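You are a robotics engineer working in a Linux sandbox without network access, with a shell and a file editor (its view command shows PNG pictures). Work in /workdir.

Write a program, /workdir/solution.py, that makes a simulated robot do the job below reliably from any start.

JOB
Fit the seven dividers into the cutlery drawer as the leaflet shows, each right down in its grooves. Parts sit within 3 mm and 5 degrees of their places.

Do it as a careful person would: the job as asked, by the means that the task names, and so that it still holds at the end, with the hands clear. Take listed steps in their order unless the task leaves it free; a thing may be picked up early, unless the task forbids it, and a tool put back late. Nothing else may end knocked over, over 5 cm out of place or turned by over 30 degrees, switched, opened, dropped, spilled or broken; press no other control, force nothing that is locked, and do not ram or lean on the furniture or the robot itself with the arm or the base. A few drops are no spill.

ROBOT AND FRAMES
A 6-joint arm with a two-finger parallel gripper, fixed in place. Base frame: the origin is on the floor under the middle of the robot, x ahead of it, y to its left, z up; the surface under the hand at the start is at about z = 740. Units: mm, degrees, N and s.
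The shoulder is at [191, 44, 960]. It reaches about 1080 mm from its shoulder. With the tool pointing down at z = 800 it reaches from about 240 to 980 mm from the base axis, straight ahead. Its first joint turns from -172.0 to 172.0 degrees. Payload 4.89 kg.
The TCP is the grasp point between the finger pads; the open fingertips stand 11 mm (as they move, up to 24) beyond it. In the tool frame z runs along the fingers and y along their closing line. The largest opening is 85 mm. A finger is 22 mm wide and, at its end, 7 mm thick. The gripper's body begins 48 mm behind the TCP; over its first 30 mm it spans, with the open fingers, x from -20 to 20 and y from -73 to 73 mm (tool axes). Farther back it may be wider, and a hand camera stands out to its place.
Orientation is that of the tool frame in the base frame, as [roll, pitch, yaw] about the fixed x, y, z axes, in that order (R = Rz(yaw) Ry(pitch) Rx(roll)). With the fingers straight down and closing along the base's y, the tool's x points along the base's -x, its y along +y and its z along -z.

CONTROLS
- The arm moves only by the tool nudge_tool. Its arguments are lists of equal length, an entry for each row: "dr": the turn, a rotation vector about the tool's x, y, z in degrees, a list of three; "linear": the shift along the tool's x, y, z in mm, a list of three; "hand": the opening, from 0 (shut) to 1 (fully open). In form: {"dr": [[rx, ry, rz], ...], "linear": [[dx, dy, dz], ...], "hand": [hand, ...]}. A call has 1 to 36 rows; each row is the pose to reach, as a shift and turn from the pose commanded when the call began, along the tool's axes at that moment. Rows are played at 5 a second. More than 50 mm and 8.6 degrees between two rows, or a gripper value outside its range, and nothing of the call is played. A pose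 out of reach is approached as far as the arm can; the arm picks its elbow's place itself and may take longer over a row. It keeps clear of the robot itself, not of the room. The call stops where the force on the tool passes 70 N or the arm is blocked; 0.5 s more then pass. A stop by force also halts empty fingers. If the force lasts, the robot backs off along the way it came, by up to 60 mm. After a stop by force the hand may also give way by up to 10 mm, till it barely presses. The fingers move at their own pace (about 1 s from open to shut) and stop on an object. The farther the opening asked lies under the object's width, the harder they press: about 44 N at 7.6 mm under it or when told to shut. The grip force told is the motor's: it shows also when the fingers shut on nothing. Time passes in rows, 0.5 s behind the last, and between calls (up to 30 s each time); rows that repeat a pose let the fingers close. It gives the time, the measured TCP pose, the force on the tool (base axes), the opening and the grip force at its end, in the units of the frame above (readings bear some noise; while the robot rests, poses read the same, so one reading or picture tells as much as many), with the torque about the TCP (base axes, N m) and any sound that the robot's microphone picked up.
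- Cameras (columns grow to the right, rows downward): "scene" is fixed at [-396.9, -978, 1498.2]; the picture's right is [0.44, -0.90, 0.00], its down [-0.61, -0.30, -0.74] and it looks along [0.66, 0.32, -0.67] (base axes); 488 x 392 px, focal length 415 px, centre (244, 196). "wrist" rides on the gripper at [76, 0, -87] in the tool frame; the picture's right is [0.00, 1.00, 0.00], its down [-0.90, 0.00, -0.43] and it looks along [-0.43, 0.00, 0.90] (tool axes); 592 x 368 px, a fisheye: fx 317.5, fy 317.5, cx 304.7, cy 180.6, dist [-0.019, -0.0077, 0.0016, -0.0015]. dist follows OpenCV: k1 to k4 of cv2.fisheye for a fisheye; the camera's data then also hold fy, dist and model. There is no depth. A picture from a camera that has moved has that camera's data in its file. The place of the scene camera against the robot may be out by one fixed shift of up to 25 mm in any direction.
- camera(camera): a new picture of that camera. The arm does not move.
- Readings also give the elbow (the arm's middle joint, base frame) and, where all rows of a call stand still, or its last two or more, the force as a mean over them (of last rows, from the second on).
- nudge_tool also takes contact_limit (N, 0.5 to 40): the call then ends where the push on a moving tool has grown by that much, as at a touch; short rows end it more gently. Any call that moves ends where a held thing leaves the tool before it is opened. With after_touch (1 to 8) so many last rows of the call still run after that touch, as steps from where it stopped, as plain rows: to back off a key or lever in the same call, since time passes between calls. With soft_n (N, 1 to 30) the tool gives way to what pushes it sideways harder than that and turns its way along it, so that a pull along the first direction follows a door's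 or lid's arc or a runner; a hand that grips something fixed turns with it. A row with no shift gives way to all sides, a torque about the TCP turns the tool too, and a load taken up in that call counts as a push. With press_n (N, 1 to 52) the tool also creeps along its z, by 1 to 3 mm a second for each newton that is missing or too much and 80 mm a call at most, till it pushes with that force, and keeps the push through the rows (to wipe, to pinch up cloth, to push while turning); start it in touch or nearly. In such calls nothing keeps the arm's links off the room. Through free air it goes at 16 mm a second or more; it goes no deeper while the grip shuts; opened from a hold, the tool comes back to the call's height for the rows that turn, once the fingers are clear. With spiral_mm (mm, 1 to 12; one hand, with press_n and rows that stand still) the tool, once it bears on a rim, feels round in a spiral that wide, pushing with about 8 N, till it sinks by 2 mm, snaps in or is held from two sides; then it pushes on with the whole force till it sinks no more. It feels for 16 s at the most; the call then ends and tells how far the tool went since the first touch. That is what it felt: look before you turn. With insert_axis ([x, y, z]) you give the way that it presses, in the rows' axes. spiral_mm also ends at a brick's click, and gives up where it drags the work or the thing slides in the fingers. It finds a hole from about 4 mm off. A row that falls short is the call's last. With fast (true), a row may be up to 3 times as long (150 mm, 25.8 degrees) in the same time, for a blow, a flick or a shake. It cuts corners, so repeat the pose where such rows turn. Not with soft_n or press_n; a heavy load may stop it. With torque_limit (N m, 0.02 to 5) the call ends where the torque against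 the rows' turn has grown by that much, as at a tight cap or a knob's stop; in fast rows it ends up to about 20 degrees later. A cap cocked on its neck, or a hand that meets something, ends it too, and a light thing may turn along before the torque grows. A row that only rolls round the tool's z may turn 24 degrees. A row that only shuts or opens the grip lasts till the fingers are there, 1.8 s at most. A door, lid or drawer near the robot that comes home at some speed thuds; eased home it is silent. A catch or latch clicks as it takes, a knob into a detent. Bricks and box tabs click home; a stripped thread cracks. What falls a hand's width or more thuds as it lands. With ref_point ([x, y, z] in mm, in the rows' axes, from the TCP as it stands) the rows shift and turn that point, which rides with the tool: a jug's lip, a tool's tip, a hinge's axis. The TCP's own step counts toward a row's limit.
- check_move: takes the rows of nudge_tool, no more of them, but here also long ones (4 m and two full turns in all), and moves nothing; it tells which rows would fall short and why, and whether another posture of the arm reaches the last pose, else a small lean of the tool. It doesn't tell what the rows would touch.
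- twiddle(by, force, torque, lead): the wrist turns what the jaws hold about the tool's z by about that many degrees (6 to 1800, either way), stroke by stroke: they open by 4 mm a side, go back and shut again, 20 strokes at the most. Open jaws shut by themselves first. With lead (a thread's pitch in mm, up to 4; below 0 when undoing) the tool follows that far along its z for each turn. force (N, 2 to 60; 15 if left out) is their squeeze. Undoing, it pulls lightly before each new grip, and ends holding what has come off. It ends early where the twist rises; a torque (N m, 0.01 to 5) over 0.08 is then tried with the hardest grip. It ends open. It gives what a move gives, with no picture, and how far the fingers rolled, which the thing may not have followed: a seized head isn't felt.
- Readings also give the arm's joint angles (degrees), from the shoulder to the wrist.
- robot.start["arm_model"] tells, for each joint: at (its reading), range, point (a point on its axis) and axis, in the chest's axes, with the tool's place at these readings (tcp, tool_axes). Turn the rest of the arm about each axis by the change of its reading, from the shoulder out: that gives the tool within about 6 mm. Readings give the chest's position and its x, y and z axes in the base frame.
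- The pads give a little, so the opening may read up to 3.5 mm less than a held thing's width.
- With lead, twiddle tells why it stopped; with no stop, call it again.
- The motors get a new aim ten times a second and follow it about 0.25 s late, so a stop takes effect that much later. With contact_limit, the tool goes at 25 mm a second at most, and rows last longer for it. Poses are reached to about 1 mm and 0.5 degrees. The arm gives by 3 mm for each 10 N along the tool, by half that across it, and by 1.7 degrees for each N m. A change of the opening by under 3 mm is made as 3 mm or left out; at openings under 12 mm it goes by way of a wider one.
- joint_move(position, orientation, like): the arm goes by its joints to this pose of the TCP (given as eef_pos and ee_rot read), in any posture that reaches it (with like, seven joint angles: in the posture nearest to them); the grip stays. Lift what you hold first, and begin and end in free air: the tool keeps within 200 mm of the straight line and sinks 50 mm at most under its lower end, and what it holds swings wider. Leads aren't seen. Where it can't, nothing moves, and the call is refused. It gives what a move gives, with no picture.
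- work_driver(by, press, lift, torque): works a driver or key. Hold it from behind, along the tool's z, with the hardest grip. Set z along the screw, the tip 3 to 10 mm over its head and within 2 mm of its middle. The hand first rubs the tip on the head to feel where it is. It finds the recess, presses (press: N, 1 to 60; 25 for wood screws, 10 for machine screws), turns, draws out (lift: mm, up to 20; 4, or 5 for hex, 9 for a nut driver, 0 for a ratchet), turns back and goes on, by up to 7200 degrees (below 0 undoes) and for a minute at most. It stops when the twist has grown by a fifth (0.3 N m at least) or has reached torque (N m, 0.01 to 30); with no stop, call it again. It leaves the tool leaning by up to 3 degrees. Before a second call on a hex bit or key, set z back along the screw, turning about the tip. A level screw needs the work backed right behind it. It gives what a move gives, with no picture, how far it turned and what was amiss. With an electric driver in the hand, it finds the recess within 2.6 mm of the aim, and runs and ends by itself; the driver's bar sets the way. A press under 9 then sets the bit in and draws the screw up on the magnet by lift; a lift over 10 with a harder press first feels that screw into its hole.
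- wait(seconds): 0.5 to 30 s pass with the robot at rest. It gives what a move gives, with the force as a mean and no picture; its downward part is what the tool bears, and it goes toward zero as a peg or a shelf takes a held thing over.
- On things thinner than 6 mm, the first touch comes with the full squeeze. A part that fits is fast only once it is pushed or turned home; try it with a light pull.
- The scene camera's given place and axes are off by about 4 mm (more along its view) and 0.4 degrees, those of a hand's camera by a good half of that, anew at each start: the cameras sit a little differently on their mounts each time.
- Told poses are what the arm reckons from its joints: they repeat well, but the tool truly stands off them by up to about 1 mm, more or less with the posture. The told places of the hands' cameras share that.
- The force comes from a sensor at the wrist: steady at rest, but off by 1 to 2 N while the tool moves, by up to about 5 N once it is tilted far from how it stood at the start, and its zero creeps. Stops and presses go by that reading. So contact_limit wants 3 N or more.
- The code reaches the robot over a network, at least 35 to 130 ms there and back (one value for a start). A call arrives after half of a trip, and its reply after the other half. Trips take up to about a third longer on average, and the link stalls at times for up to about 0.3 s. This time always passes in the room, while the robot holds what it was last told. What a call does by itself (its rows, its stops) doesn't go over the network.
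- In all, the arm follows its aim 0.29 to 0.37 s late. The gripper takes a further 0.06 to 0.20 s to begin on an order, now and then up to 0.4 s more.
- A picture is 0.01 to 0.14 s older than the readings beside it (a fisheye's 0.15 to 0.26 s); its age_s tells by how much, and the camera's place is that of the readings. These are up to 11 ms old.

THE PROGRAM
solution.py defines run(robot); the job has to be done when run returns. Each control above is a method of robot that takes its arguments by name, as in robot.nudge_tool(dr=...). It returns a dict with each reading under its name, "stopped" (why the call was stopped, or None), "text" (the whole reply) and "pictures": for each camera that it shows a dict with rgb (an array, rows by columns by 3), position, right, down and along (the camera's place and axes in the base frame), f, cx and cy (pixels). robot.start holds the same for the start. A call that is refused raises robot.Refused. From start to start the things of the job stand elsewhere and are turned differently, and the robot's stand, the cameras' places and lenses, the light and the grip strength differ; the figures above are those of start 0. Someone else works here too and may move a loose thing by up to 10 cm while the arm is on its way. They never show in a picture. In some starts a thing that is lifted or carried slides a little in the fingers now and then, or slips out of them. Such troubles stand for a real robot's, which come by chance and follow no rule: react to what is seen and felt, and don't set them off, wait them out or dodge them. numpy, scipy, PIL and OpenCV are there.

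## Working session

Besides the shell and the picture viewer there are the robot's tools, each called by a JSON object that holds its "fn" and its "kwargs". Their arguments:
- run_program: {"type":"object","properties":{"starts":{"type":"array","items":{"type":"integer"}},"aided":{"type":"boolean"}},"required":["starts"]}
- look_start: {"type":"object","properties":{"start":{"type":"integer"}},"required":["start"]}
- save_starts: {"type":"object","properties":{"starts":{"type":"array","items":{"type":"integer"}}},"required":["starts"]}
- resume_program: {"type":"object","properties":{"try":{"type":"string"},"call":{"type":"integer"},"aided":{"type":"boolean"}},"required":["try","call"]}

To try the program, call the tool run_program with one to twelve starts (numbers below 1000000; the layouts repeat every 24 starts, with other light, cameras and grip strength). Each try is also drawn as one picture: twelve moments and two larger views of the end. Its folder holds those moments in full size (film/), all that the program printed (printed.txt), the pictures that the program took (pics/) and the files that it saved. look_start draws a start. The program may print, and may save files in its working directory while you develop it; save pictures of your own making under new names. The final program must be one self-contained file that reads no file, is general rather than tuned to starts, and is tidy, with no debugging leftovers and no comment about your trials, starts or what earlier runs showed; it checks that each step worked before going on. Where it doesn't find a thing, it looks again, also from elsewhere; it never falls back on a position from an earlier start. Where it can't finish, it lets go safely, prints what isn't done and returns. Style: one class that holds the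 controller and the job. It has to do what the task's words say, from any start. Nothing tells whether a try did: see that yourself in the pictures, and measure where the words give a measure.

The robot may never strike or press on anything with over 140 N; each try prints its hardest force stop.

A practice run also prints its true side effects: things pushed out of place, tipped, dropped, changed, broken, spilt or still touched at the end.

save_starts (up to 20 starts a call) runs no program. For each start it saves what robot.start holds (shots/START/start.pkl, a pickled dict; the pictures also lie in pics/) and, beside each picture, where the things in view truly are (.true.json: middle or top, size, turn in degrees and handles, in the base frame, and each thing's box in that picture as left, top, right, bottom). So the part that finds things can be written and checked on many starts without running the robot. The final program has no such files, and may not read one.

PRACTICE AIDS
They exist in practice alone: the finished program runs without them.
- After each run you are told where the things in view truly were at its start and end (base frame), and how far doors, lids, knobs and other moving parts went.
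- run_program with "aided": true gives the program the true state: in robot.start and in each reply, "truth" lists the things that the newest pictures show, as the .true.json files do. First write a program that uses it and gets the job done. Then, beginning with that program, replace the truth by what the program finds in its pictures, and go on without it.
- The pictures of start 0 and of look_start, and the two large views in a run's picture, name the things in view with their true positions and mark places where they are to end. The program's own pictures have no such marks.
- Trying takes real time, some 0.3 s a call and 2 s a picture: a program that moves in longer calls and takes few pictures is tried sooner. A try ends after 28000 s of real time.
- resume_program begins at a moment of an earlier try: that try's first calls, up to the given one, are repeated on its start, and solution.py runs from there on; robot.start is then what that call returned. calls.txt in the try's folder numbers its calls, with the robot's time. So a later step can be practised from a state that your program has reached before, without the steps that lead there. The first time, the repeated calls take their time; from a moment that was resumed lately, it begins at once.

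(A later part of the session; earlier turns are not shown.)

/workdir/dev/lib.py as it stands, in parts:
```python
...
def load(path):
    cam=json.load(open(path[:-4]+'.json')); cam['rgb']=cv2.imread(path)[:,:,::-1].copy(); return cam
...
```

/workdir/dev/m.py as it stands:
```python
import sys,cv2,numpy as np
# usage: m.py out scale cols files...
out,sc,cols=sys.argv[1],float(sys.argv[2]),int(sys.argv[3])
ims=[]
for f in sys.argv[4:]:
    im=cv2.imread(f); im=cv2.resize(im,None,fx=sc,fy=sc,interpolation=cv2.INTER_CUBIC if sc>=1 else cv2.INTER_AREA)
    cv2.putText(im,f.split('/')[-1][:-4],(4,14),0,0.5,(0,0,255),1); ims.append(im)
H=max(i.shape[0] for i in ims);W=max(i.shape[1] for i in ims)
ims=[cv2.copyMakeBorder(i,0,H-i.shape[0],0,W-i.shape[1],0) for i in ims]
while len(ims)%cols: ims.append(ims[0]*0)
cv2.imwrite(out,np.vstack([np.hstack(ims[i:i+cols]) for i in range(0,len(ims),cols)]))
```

View /workdir/dev/a.png

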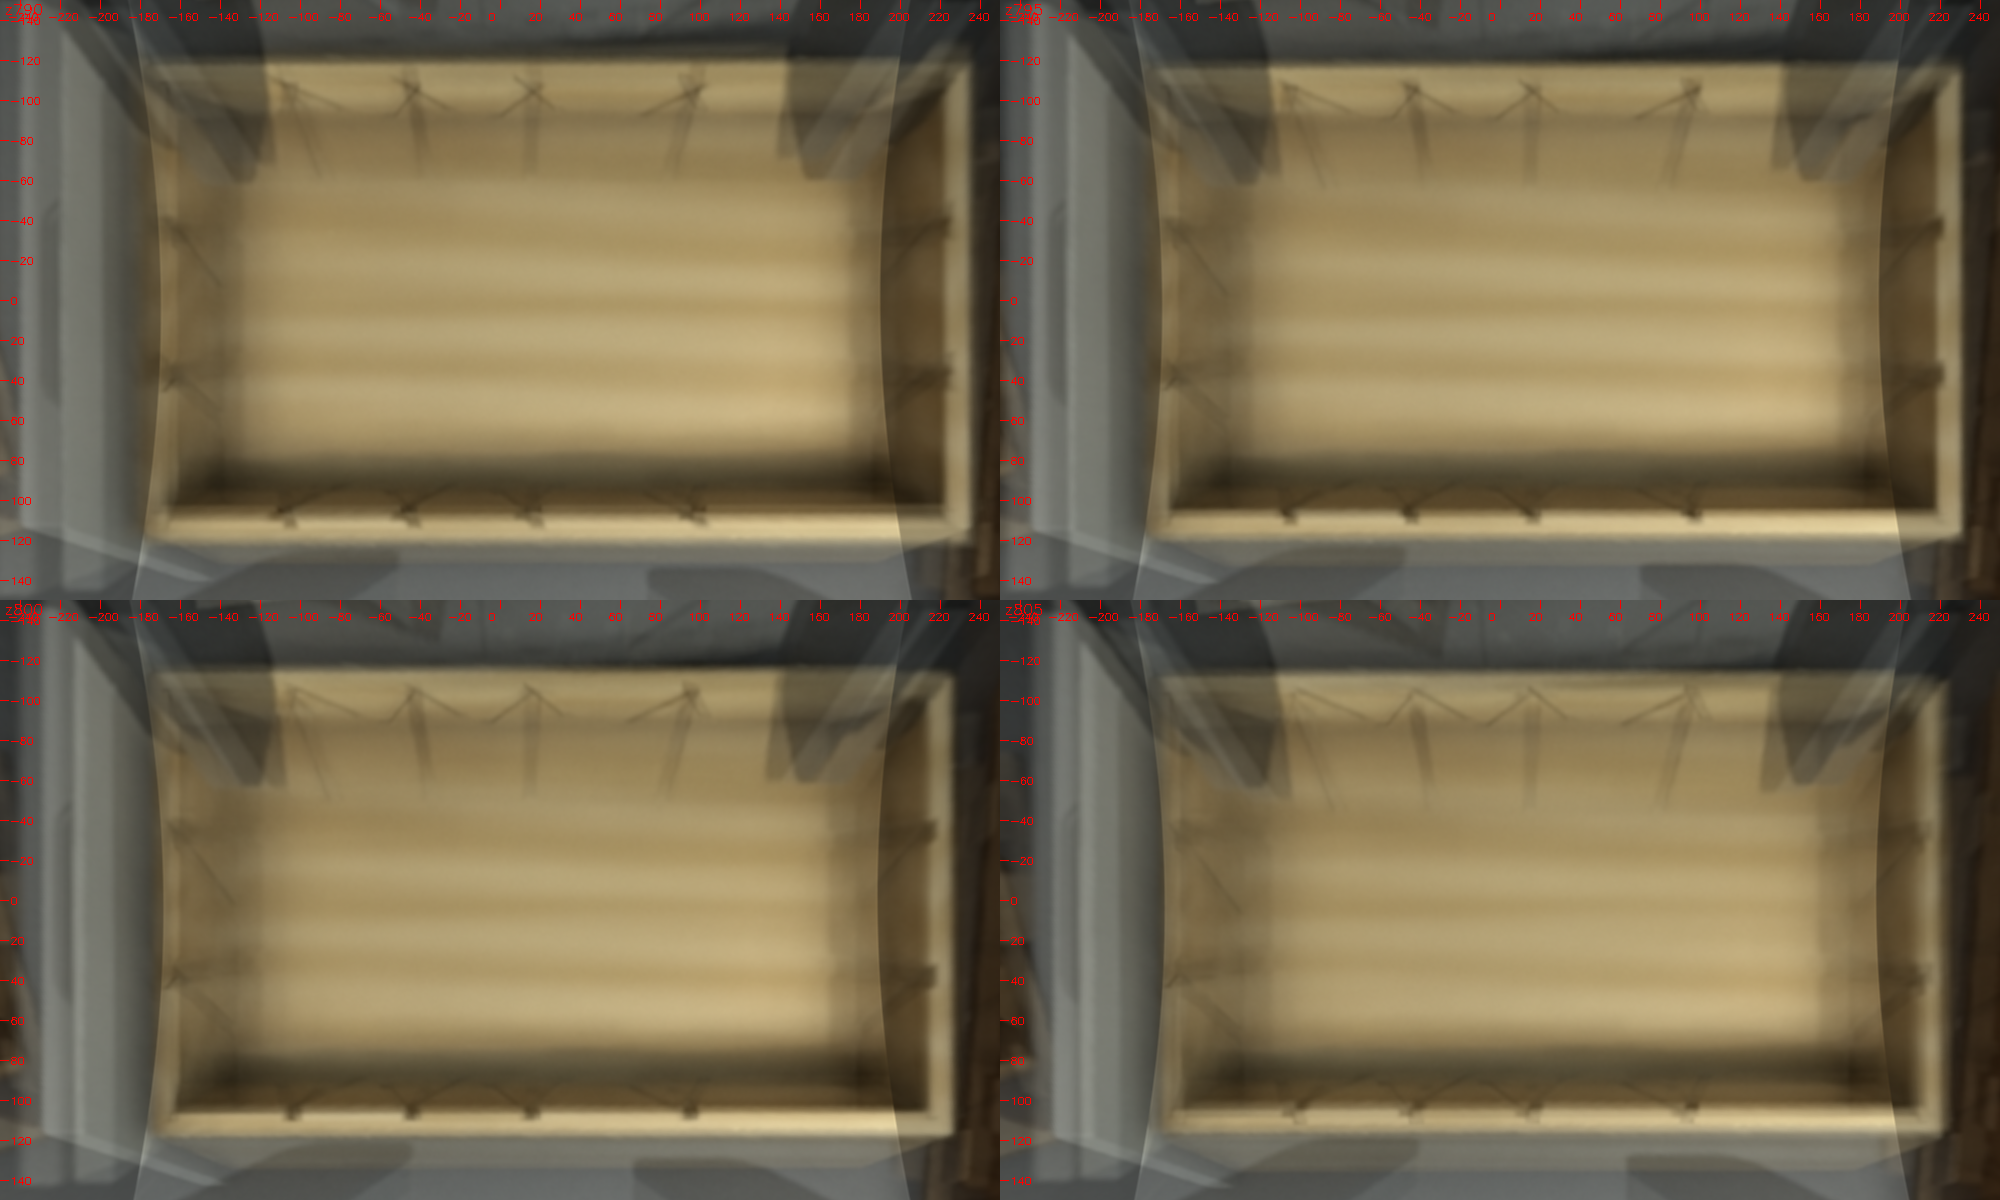

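```bash
cd /workdir
python3 - <<'E'
import pickle
for s in (0,5,6,12,19,23):
    d=pickle.load(open(f'/workdir/shots/{s}/start.pkl','rb'))
    w=d['pictures']['wrist']
    from scipy.spatial.transform import Rotation as Rot
    import numpy as np
    R=Rot.from_euler('xyz',d['ee_rot'],degrees=True).as_matrix()
    print(s,d['chest position'],d['arm_model']['point'][0],d['ee_rot'],np.round(R.T@(w['position']-d['eef_pos']),2),np.round(R.T@w['along'],4),w['cx'],w['cy'],w['dist'],w['rgb'].shape)
E
cat > dev/base.py <<'E'
import numpy as np, pickle
from scipy.spatial.transform import Rotation as Rot
CAM=np.array([76,0,-87.]); AL=np.array([-0.4286,0,0.9035])
def Rof(e): return Rot.from_euler('xyz',e,degrees=True).as_matrix()
def down(yaw,pitch=0):
    c,s=np.cos(np.radians(yaw)),np.sin(np.radians(yaw))
    return np.array([[c,s,0],[s,-c,0],[0,0,-1.]])@Rot.from_euler('y',pitch,degrees=True).as_matrix()
def ik(p,R):
    W=p-242*R[:,2]-[60,0,960]
    j1=np.arctan2(W[1],W[0])-np.arcsin(133.6/np.hypot(W[0],W[1]))
    r=np.array([np.cos(j1),np.sin(j1),0]); n=np.array([-r[1],r[0],0])
    a=np.cross(R[:,2],n); a/=np.linalg.norm(a)
    V=W-100*a
    return np.hypot(V@r,V[2]), np.degrees(np.arctan2(a@R[:,1],-a@R[:,0]))
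class J:
    def __init__(s,robot):
        s.r=robot; s.p=np.array(robot.start['eef_pos']); s.R=Rof(robot.start['ee_rot']); s.h=1.0; s.o=robot.start
    def rows(s,poses,quiet=False,**kw):
        for i in range(0,len(poses),36):
            ch=poses[i:i+36]
            o=s.r.nudge_tool(dr=[list(Rot.from_matrix(s.R.T@R).as_rotvec(degrees=True)) for p,R in ch],linear=[list(s.R.T@(p-s.p)) for p,R in ch],hand=[s.h]*len(ch),**kw)
            s.p,s.R=ch[-1]; s.o=o
            e=np.array(o['eef_pos'])-s.p; er=Rot.from_matrix(Rof(o['ee_rot'])@s.R.T).as_rotvec(degrees=True)
            extra=[l for l in o['text'].split('\n') if l.split(':')[0] not in ('clock','eef_pos','ee_rot','ft_force','mean force','ft_torque','width','grasp_force','joint angles','elbow','chest position','chest axes',"joints allow a turn about the tool's z of")]
            if not quiet: print(o['clock'],o['eef_pos'],o['ee_rot'],'err',np.round(e,2),np.round(er,2),'F',o['ft_force'],o.get('mean force'),'T',o['ft_torque'],'w',o['width'],o['grasp_force'],o['stopped'],extra)
            if o['stopped'] or 'out of reach' in o['text']:
                s.p=np.array(o['eef_pos']); s.R=Rof(o['ee_rot']); break
        return o
    def go(s,p,R,h=None,step=45,hold=2,**kw):
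        if h is not None: s.h=h
        p=np.array(p,float)
        w=Rot.from_matrix(s.R.T@R).as_rotvec(degrees=True)
        j0=ik(s.p,s.R)[1]; j1=ik(p,R)[1]
        y0=np.degrees(np.arctan2(-s.R[0,1],s.R[1,1]))+180; y1=np.degrees(np.arctan2(-R[0,1],R[1,1]))+180
        dy=(y1-y0+180)%360-180
        daz=np.degrees(np.arctan2(p[1],p[0]-60)-np.arctan2(s.p[1],s.p[0]-60))
        dy+=360*np.round((daz-(j1-j0)-dy)/360)
        T0=down(y0).T@s.R; T1=down(y1).T@R; tw=Rot.from_matrix(T0.T@T1).as_rotvec()
        n=int(max(1,np.ceil(np.linalg.norm(p-s.p)/step),np.ceil((abs(dy)+np.degrees(np.linalg.norm(tw)))/8)))
        poses=[(s.p+(p-s.p)*k,down(y0+dy*k)@T0@Rot.from_rotvec(tw*k).as_matrix()) for k in np.arange(1,n+1)/n]
        out=None
        for i in range(0,n,20):
            ch=poses[i:i+20]
            out=s.rows(ch+([ch[-1]]*hold if i+20>=n else []),**kw)
            if out['stopped']: break
        return out
    def look(s,target,dist,yaw,pitch):
        R=down(yaw,pitch)
        p=np.array(target)-dist*(R@AL)-R@CAM
        d,j7=ik(p,R)
        if d>810 or abs(j7)>173: print('skip',target,dist,yaw,pitch,d,j7); return
        s.go(p,R,hold=3)
        return s.r.camera(camera='wrist')
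E
cat dev/base.py > solution.py; cat >> solution.py <<'E'
def run(robot):
    j=J(robot)
    T=[t for t in robot.start['truth']] if 'truth' in robot.start else []
    T=T['things'] if isinstance(T,dict) else T
    print([t['name'] for t in T])
    d=[t for t in T if t['name']=='cutlery drawer'][0]
    a=d['yaw']; ex=np.array([np.cos(np.radians(a)),np.sin(np.radians(a)),0]); ey=np.array([-ex[1],ex[0],0])
    c=np.array(d['centre'])+26*ex; c[2]=798
    b=(a+180)%180+90 if True else 0
    b=a%180+90
    for yaw in (b,b-90,b+90,b-160):
        j.go([300,-550,1080],down(yaw))
        j.look(c,300,yaw,0)
        j.look(c,260,yaw,15)
        for u in (-130,0,150):
            for v in (-60,60):
                j.look(c+u*ex+v*ey,190,yaw,0 if yaw!=b else 8)
    j.go([300,-550,1080],down(b))
    L=[t for t in T if t['name']=='long divider']; l=(np.array(L[0]['centre'])+L[1]['centre'])/2; l[2]=792; la=L[0]['yaw']
    e=np.array([np.cos(np.radians(la)),np.sin(np.radians(la)),0])
    for yaw in (la+180,la+90,la+270):
        j.go([250,-650,1000],down(yaw))
        j.look(l,260,yaw,0)
        for u in (-130,-40,50,140): j.look(l+u*e,170,yaw,0)
    C=[t for t in T if t['name']=='cross divider'][0]; l=np.array(C['centre']); 
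    j.go([200,-700,1000],down(C['yaw']+270))
    for dy,pi in ((0,0),(0,-15),(60,-15),(90,-10),(-60,-15),(-90,0)):
        j.look(l,200,C['yaw']+270+dy,pi)
    S=[t for t in T if t['name']=='short divider']; l=np.mean([s['centre'] for s in S],0); sa=S[0]['yaw']
    j.go([300,-550,1050],down(sa+270))
    for dy,pi in ((0,0),(0,20),(90,0),(-90,0),(-90,-20),(45,0)):
        j.look(l,200,sa+270+dy,pi)
    # small moves
    j.go([340,-600,950],down(b-90)); robot.camera(camera='scene')
    for k in range(8):
        j.go(j.p+[0.3,0,0],j.R,hold=2); robot.camera(camera='wrist')
    for k in range(8):
        j.go(j.p-[0.3,0,0],j.R,hold=2); robot.camera(camera='wrist')
    for k in range(6):
        j.go(j.p,j.R@Rot.from_euler('z',0.1,degrees=True).as_matrix(),hold=2); robot.camera(camera='wrist')
    for k in range(6):
        j.go(j.p,j.R@Rot.from_euler('z',-0.1,degrees=True).as_matrix(),hold=2); robot.camera(camera='wrist')
    for h in (0.5,0.35,0.12,0):
        j.go(j.p,j.R,h=h,hold=5); robot.camera(camera='wrist')
    robot.camera(camera='scene')
E
```

```text
0 [-0.2, 0.2, 960.0] [60.0, 0.0, 0.0] [180.0, 0.0, -179.9] [ 75.     0.83 -86.8 ] [-4.286e-01 -3.000e-04  9.035e-01] 304.7 180.6 [-0.019  -0.0077  0.0016 -0.0015] (368, 592, 3)
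5 [0.2, -0.0, 959.9] [60.0, 0.0, 0.0] [180.0, 0.0, 180.0] [ 76.8  -0.8 -86.4] [-0.4299 -0.      0.903 ] 304.7 180.6 [-0.019  -0.0077  0.0016 -0.0015] (368, 592, 3)
6 [0.1, -0.1, 960.1] [60.0, 0.0, 0.0] [180.0, -0.1, -180.0] [ 76.35   0.4  -86.67] [-4.315e-01 -9.000e-04  9.021e-01] 304.7 180.6 [-0.019  -0.0077  0.0016 -0.0015] (368, 592, 3)
12 [0.2, -0.1, 959.9] [60.0, 0.0, 0.0] [-180.0, 0.0, -180.0] [ 76.3  -0.4 -86.6] [-0.4306  0.001   0.9025] 304.7 180.6 [-0.019  -0.0077  0.0016 -0.0015] (368, 592, 3)
19 [-0.0, 0.1, 959.9] [60.0, 0.0, 0.0] [180.0, 0.0, -179.9] [ 75.2    0.13 -86.5 ] [-4.295e-01 -5.000e-04  9.031e-01] 304.7 180.6 [-0.019  -0.0077  0.0016 -0.0015] (368, 592, 3)
23 [0.1, -0.2, 959.9] [60.0, 0.0, 0.0] [-180.0, 0.0, -180.0] [ 75.3   0.2 -86.7] [-4.300e-01 -2.000e-04  9.029e-01] 304.7 180.6 [-0.019  -0.0077  0.0016 -0.0015] (368, 592, 3)
```

{"fn": "run_program", "kwargs": {"starts": [0], "aided": true}}

```text
start 0: the program ran to its end; ended at 225 s after 186 calls; force stops 0; side effects: none; picture: runs/005_start0/film.png
truly, at the start (base frame, mm): cutlery drawer middle [372.0, -602.0, 787.0], turned -131.0 degrees; long divider middle [167.0, -813.0, 769.0], turned -46.0 degrees; long divider middle [132.0, -846.0, 769.0], turned -46.0 degrees; cross divider middle [57.0, -966.0, 769.0], turned -168.0 degrees; short divider middle [551.0, -285.0, 769.0], turned -115.0 degrees; short divider middle [650.0, -331.0, 769.0], turned -115.0 degrees; short divider middle [528.0, -333.0, 769.0], turned -115.0 degrees; short divider middle [627.0, -380.0, 769.0], turned -115.0 degrees; divider rack middle [589.0, -332.0, 749.0], turned -115.0 degrees
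truly, at the end (base frame, mm): cutlery drawer middle [372.0, -602.0, 787.0], turned -131.0 degrees; long divider middle [167.0, -813.0, 769.0], turned -46.0 degrees; long divider middle [132.0, -846.0, 769.0], turned -46.0 degrees; cross divider middle [57.0, -966.0, 769.0], turned -168.0 degrees; short divider middle [551.0, -285.0, 769.0], turned -115.0 degrees; short divider middle [650.0, -331.0, 769.0], turned -115.0 degrees; short divider middle [528.0, -333.0, 769.0], turned -115.0 degrees; short divider middle [627.0, -380.0, 769.0], turned -115.0 degrees; leaflet middle [567.0, -831.0, 873.0], turned -125.0 degrees; divider rack middle [150.0, -829.0, 749.0], turned -136.0 degrees; divider rack middle [589.0, -332.0, 749.0], turned -115.0 degrees
  0.3] [ 0.08 -0.07  0.3 ] F [0.4, 0.0, -0.5] [0.07, -0.02, -0.38] T [0.01, 0.06, 0.01] w 85.1 0.1 None []
202.0 [340.2, -600.5, 950.3] [180.0, -0.1, 48.6] err [ 0.2 -0.5  0.3] [ 0.08 -0.07 -0.1 ] F [0.1, -0.1, -0.6] [0.03, -0.11, -0.66] T [0.01, 0.02, 0.0] w 85.1 0.0 None []
203.4 [340.2, -600.5, 950.3] [180.0, -0.1, 48.6] err [ 0.2 -0.5  0.3] [ 0.08 -0.07 -0.  ] F [0.0, -0.1, -0.6] [0.01, -0.14, -0.66] T [0.02, 0.01, 0.01] w 85.1 0.1 None []
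204.8 [340.2, -600.5, 950.3] [180.0, -0.1, 48.6] err [ 0.2 -0.5  0.3] [ 0.07 -0.07  0.1 ] F [0.2, 0.1, -0.7] [-0.03, -0.13, -0.64] T [-0.02, 0.03, 0.01] w 85.1 0.1 None []
206.2 [340.2, -600.5, 950.3] [180.0, -0.1, 48.6] err [ 0.2 -0.5  0.3] [ 0.07 -0.07  0.2 ] F [0.1, -0.1, -0.5] [-0.04, -0.12, -0.63] T [0.0, 0.04, 0.0] w 85.1 0.1 None []
207.7 [340.2, -600.5, 950.3] [180.0, -0.1, 48.6] err [ 0.2 -0.5  0.3] [ 0.07 -0.07  0.1 ] F [0.0, 0.0, -0.7] [-0.04, -0.16, -0.61] T [-0.01, 0.0, 0.0] w 85.1 0.1 None []
209.1 [340.2, -600.5, 950.3] [180.0, -0.1, 48.6] err [ 0.2 -0.5  0.3] [ 0.08 -0.07 -0.  ] F [0.2, -0.1, -0.3] [0.01, -0.16, -0.61] T [0.02, 0.03, 0.0] w 85.1 0.1 None []
210.5 [340.2, -600.5, 950.3] [180.0, -0.1, 48.6] err [ 0.2 -0.5  0.3] [ 0.08 -0.07 -0.1 ] F [0.0, -0.2, -0.7] [-0.03, -0.18, -0.57] T [0.02, 0.01, 0.0] w 85.1 0.0 None []
211.9 [340.2, -600.5, 950.3] [180.0, -0.1, 48.6] err [ 0.2 -0.5  0.3] [ 0.08 -0.07 -0.2 ] F [0.2, -0.3, -0.6] [-0.02, -0.15, -0.57] T [0.03, 0.05, 0.01] w 85.1 0.0 None []
213.3 [340.2, -600.5, 950.3] [-180.0, -0.1, 49.1] err [ 0.2 -0.5  0.3] [ 0.08 -0.07  0.2 ] F [-0.1, 0.0, -0.5] [-0.04, -0.3, -0.48] T [0.01, 0.0, -0.01] w 85.1 0.0 None []
214.8 [340.2, -600.5, 950.3] [-180.0, -0.1, 49.1] err [ 0.2 -0.5  0.3] [ 0.08 -0.07  0.1 ] F [-0.1, -0.2, -0.5] [-0.04, -0.31, -0.45] T [0.03, 0.0, -0.01] w 85.1 0.0 None []
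217.4 [340.4, -600.3, 949.5] [-180.0, -0.1, 49.0] err [ 0.4 -0.3 -0.5] [ 0.08 -0.07 -0.  ] F [0.2, -0.5, 0.2] [0.04, -0.53, -0.19] T [0.07, 0.04, 0.0] w 42.5 0.0 None []
219.6 [340.4, -600.3, 949.5] [-180.0, -0.1, 49.0] err [ 0.4 -0.3 -0.5] [ 0.08 -0.07 -0.  ] F [0.1, -0.6, -0.1] [0.1, -0.58, -0.09] T [0.08, 0.03, 0.01] w 30.4 0.2 None []
222.0 [340.4, -600.3, 949.5] [-180.0, -0.1, 49.0] err [ 0.4 -0.3 -0.5] [ 0.08 -0.07 -0.  ] F [0.2, -0.7, 0.1] [0.08, -0.59, -0.07] T [0.1, 0.04, 0.01] w 10.3 0.1 None []
224.4 [340.4, -600.3, 949.5] [-180.0, -0.1, 49.0] err [ 0.4 -0.3 -0.5] [ 0.08 -0.07 -0.  ] F [0.2, -0.5, -0.3] [0.12, -0.6, -0.03] T [0.08, 0.03, 0.0] w 0.0 32.2 None []
```

```bash
cd /workdir; grep skip runs/005_start0/printed.txt | cut -c1-150; tail -34 runs/005_start0/printed.txt | head -22 | cut -c1-110; sed -n 2,30p runs/005_start0/printed.txt | cut -c1-110;  ls runs/005_start0/pics/*.png | xargs -n1 basename | tr '\n' ' '
```

```text
skip [ 246.75217186 -930.20757205  792.        ] 170 134.0 0 853.6432943665285 -40.61834742879838
skip [ 246.75217186 -930.20757205  792.        ] 170 44.0 0 852.6997286396447 49.11232980818476
skip [ 246.75217186 -930.20757205  792.        ] 170 224.0 0 849.326908096532 -130.5976282853616
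skip [  57. -966.  769.] 200 102.0 0 859.3987401421003 -20.32980447818687
skip [  57. -966.  769.] 200 162.0 -15 841.4220407835068 -85.78643037716004
skip [  57. -966.  769.] 200 192.0 -10 885.6462384951993 -114.19023035635895
skip [  57. -966.  769.] 200 12.0 0 866.8607125814292 70.42057498789536
170.1 [580.4, -335.6, 862.3] [-179.9, -0.1, -159.9] err [ 0.53 -0.03 -0.4 ] [-0.13  0.06  0.1 ] F [0.3, -0.3, 
175.1 [340.3, -599.6, 950.2] [180.0, -0.1, 49.0] err [0.3 0.4 0.2] [ 0.08 -0.07 -0.  ] F [0.6, 0.1, -0.5] [0.1
176.5 [340.4, -599.6, 950.2] [180.0, -0.1, 49.1] err [0.1 0.4 0.2] [ 0.08 -0.07  0.1 ] F [0.2, 0.3, -0.5] [0.3
177.9 [340.4, -599.6, 950.2] [180.0, -0.1, 49.1] err [-0.2  0.4  0.2] [ 0.08 -0.07  0.1 ] F [0.4, -0.1, -0.2] 
179.3 [341.3, -599.7, 950.1] [180.0, -0.1, 49.1] err [0.4 0.3 0.1] [ 0.08 -0.07  0.1 ] F [0.1, -0.2, -0.4] [0.
180.8 [341.3, -599.7, 950.1] [180.0, -0.1, 49.1] err [0.1 0.3 0.1] [ 0.08 -0.07  0.1 ] F [0.4, 0.3, -0.4] [0.2
182.2 [341.3, -599.7, 950.1] [180.0, -0.1, 49.1] err [-0.2  0.3  0.1] [ 0.08 -0.07  0.1 ] F [0.4, -0.1, -0.5] 
183.6 [342.2, -599.5, 950.3] [180.0, -0.1, 49.1] err [0.4 0.5 0.3] [ 0.08 -0.07  0.1 ] F [0.1, -0.2, -0.5] [-0
185.0 [342.1, -599.5, 950.3] [180.0, -0.1, 49.1] err [-0.   0.5  0.3] [ 0.08 -0.07  0.1 ] F [-0.3, 0.0, -0.2] 
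186.4 [342.1, -599.5, 950.3] [180.0, -0.1, 49.1] err [-0.3  0.5  0.3] [ 0.08 -0.07  0.1 ] F [-0.2, -0.2, -0.2]
187.8 [342.2, -599.5, 950.3] [180.0, -0.1, 49.1] err [0.1 0.5 0.3] [ 0.08 -0.07  0.1 ] F [-0.1, 0.2, -0.3] [-0
189.3 [342.1, -599.5, 950.3] [180.0, -0.1, 49.1] err [0.3 0.5 0.3] [ 0.08 -0.07  0.1 ] F [0.0, -0.2, -0.2] [-0
190.7 [342.2, -599.5, 950.3] [180.0, -0.1, 49.1] err [0.7 0.5 0.3] [ 0.08 -0.07  0.1 ] F [-0.3, 0.0, -0.2] [-0
192.1 [341.1, -600.0, 950.3] [180.0, -0.1, 49.1] err [-0.1  0.   0.3] [ 0.08 -0.07  0.1 ] F [0.1, -0.2, -0.2] 
193.5 [341.2, -599.9, 950.3] [180.0, -0.1, 49.1] err [0.3 0.1 0.3] [ 0.08 -0.07  0.1 ] F [-0.1, -0.4, -0.2] [0
194.9 [341.2, -599.9, 950.3] [180.0, -0.1, 49.1] err [0.6 0.1 0.3] [ 0.08 -0.07  0.1 ] F [0.0, -0.3, -0.6] [0.
196.3 [341.2, -599.9, 950.3] [180.0, -0.1, 49.1] err [0.9 0.1 0.3] [ 0.08 -0.07  0.1 ] F [-0.1, -0.3, -0.3] [0
197.8 [340.1, -600.5, 950.3] [180.0, -0.1, 49.1] err [ 0.1 -0.5  0.3] [ 0.08 -0.07  0.1 ] F [0.0, -0.1, -0.3] 
199.2 [340.2, -600.5, 950.3] [180.0, -0.1, 49.1] err [ 0.2 -0.5  0.3] [ 0.08 -0.07  0.2 ] F [0.0, 0.0, -0.2] [
200.6 [340.2, -600.5, 950.3] [180.0, -0.1, 49.1] err [ 0.2 -0.5  0.3] [ 0.08 -0.07  0.3 ] F [0.4, 0.0, -0.5] [
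202.0 [340.2, -600.5, 950.3] [180.0, -0.1, 48.6] err [ 0.2 -0.5  0.3] [ 0.08 -0.07 -0.1 ] F [0.1, -0.1, -0.6] 
203.4 [340.2, -600.5, 950.3] [180.0, -0.1, 48.6] err [ 0.2 -0.5  0.3] [ 0.08 -0.07 -0.  ] F [0.0, -0.1, -0.6] 
2.3 [300.2, -550.0, 1080.1] [179.9, 0.0, 139.1] err [0.2 0.  0.1] [ 0.08 -0.07  0.1 ] F [-0.2, -0.1, -0.6] [-0
4.3 [315.3, -587.3, 982.3] [179.9, 0.0, 139.2] err [ 0.04 -0.17  0.25] [ 0.08 -0.07  0.2 ] F [-0.2, -0.2, -0.1
6.1 [358.0, -624.0, 950.4] [-179.9, -15.1, 139.1] err [-0.    0.28  0.36] [-0.01  0.14  0.13] F [0.6, -0.1, -0
8.3 [400.1, -488.4, 882.7] [-179.8, -8.1, 139.0] err [ 0.32 -0.05  0.1 ] [-0.08  0.21  0.03] F [0.0, -0.1, -0.
10.3 [490.0, -567.0, 882.2] [-179.8, -8.1, 139.0] err [-0.34  0.07 -0.4 ] [-0.08  0.21  0.03] F [0.3, 0.2, -0.
12.6 [314.4, -586.3, 882.5] [-179.8, -8.1, 139.0] err [-0.09  0.16 -0.1 ] [-0.08  0.21  0.03] F [0.7, -0.2, -0
14.6 [405.3, -665.0, 882.7] [-179.8, -8.1, 139.0] err [0.24 0.19 0.1 ] [-0.08  0.21  0.03] F [-0.4, 0.2, -0.2]
17.0 [216.1, -700.1, 882.8] [-179.8, -8.1, 139.0] err [ 0.02 -0.43  0.2 ] [-0.08  0.21  0.03] F [-0.1, 0.1, -0
19.0 [306.9, -778.2, 882.7] [-179.8, -8.1, 139.0] err [0.25 0.19 0.1 ] [-0.08  0.21  0.03] F [0.0, 0.4, -0.7] 
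22.8 [299.7, -550.2, 1080.2] [179.8, 0.0, 49.0] err [-0.3 -0.2  0.2] [-0.13 -0.15 -0.  ] F [-0.3, 0.1, -0.4] [
25.0 [389.7, -581.7, 981.7] [179.8, 0.0, 49.0] err [ 0.26  0.24 -0.35] [-0.13 -0.15 -0.  ] F [-0.1, 0.0, -0.1]
26.8 [352.2, -624.8, 950.3] [180.0, -14.8, 49.1] err [-0.08 -0.12  0.26] [-0.15  0.13  0.1 ] F [0.2, -0.3, -0.
29.0 [398.8, -480.3, 882.6] [-179.9, -0.2, 49.1] err [ 0.29 -0.25 -0.06] [ 0.22 -0.06  0.1 ] F [-0.2, -0.2, -0
31.0 [489.4, -558.9, 882.3] [179.9, 0.0, 49.0] err [ 0.32 -0.13 -0.37] [-0.07 -0.08 -0.  ] F [-0.2, -0.5, -0.2
33.2 [313.1, -578.6, 882.7] [179.9, 0.0, 49.0] err [-0.12 -0.44  0.04] [-0.07 -0.08 -0.  ] F [0.2, -0.1, -0.5]
35.2 [403.7, -656.8, 883.3] [179.9, 0.0, 49.0] err [-0.09  0.08  0.63] [-0.07 -0.08 -0.  ] F [0.0, -0.4, -0.5]
37.7 [214.9, -691.3, 882.4] [179.9, 0.0, 49.1] err [ 0.08  0.06 -0.26] [-0.07 -0.08  0.1 ] F [0.1, 0.1, -0.7] 
39.7 [305.5, -769.7, 882.6] [179.9, 0.0, 49.0] err [ 0.12  0.39 -0.06] [-0.07 -0.08 -0.  ] F [-0.2, -0.4, -0.4
44.5 [300.9, -579.0, 1054.3] [-179.9, 0.0, -154.6] err [ 0.2  -0.29  0.04] [-0.09 -0.04 -0.12] F [-0.1, -0.4, 
46.2 [300.2, -549.7, 1079.6] [-179.8, 0.0, -131.0] err [ 0.2  0.3 -0.4] [-0.13 -0.15  0.  ] F [0.2, -0.6, -0.6
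48.4 [320.7, -661.7, 981.5] [-179.8, 0.0, -131.0] err [ 0.25 -0.39 -0.55] [-0.13 -0.15  0.  ] F [0.0, -0.1, -0
50.2 [357.4, -618.4, 950.1] [-179.9, -14.8, -131.0] err [-0.2   0.16  0.06] [ 0.09 -0.2   0.03] F [-0.4, -0.2,
52.4 [390.9, -488.4, 882.7] [179.9, -0.1, -131.0] err [-0.48 -0.15  0.04] [-0.01  0.14 -0.  ] F [0.1, -0.1, -0
54.4 [481.8, -566.6, 882.4] [179.9, -0.1, -131.0] err [-0.15  0.37 -0.26] [-0.01  0.14 -0.  ] F [0.2, 0.4, -0.
56.7 [305.8, -586.4, 882.4] [179.9, -0.1, -131.0] err [-0.29 -0.04 -0.26] [-0.01  0.14 -0.  ] F [0.2, -0.3, -1
58.7 [396.6, -665.1, 882.1] [179.9, -0.1, -131.0] err [-0.06 -0.01 -0.56] [-0.01  0.14 -0.  ] F [-0.2, 0.3, -0
61.1 [207.5, -699.3, 882.9] [179.9, -0.1, -131.0] err [-0.19  0.27  0.24] [-0.01  0.14 -0.  ] F [0.2, -0.3, -0
63.1 [298.5, -778.0, 882.5] [179.9, -0.1, -131.0] err [ 0.25  0.29 -0.16] [-0.01  0.14 -0.  ] F [-0.2, -0.1, -
67.9 [299.9, -635.5, 1005.6] [180.0, 0.2, 72.7] err [ 0.56  0.11 -0.4 ] [-0.19  0.06 -0.05] F [-0.3, 0.1, -0.5
000_scene.png 000_wrist.png 003_wrist.png 006_wrist.png 008_wrist.png 010_wrist.png 013_wrist.png 015_wrist.png 017_wrist.png 020_wrist.png 024_wrist.png 026_wrist.png 028_wrist.png 031_wrist.png 033_wrist.png 035_wrist.png 038_wrist.png 040_wrist.png 045_wrist.png 048_wrist.png 050_wrist.png 052_wrist.png 055_wrist.png 057_wrist.png 059_wrist.png 062_wrist.png 067_wrist.png 069_wrist.png 072_wrist.png 074_wrist.png 076_wrist.png 079_wrist.png 081_wrist.png 083_wrist.png 090_wrist.png 092_wrist.png 094_wrist.png 097_wrist.png 101_wrist.png 103_wrist.png 105_wrist.png 108_wrist.png 113_wrist.png 115_wrist.png 118_wrist.png 120_wrist.png 124_wrist.png 126_wrist.png 130_wrist.png 132_wrist.png 135_wrist.png 138_wrist.png 141_wrist.png 143_wrist.png 146_scene.png 148_wrist.png 150_wrist.png 152_wrist.png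 154_wrist.png 156_wrist.png 158_wrist.png 161_wrist.png 163_wrist.png 165_wrist.png 167_wrist.png 169_wrist.png 171_wrist.png 173_wrist.png 176_wrist.png 178_wrist.png 180_wrist.png 182_wrist.png 184_wrist.png 186_wrist.png 188_wrist.png 190_wrist.png 193_wrist.png 195_wrist.png 197_wrist.png 199_wrist.png 201_wrist.png 203_wrist.png 205_wrist.png 208_wrist.png 210_wrist.png 212_wrist.png 214_wrist.png 215_scene.png 
```

```bash
cd /workdir; P=runs/005_start0/pics; python3 dev/m.py dev/a.png 1.1 3 $P/{090,092,094,097,103,105,108,124,126,130,132,135,138,141,143,210,212,214}_wrist.png; python3 - <<'E'
import cv2
a=cv2.imread('/workdir/runs/005_start0/pics/215_scene.png')[:200,120:340]
cv2.imwrite('/workdir/dev/b.png',cv2.resize(a,None,fx=4,fy=4,interpolation=cv2.INTER_CUBIC))
E
```

```text
(no output)
```

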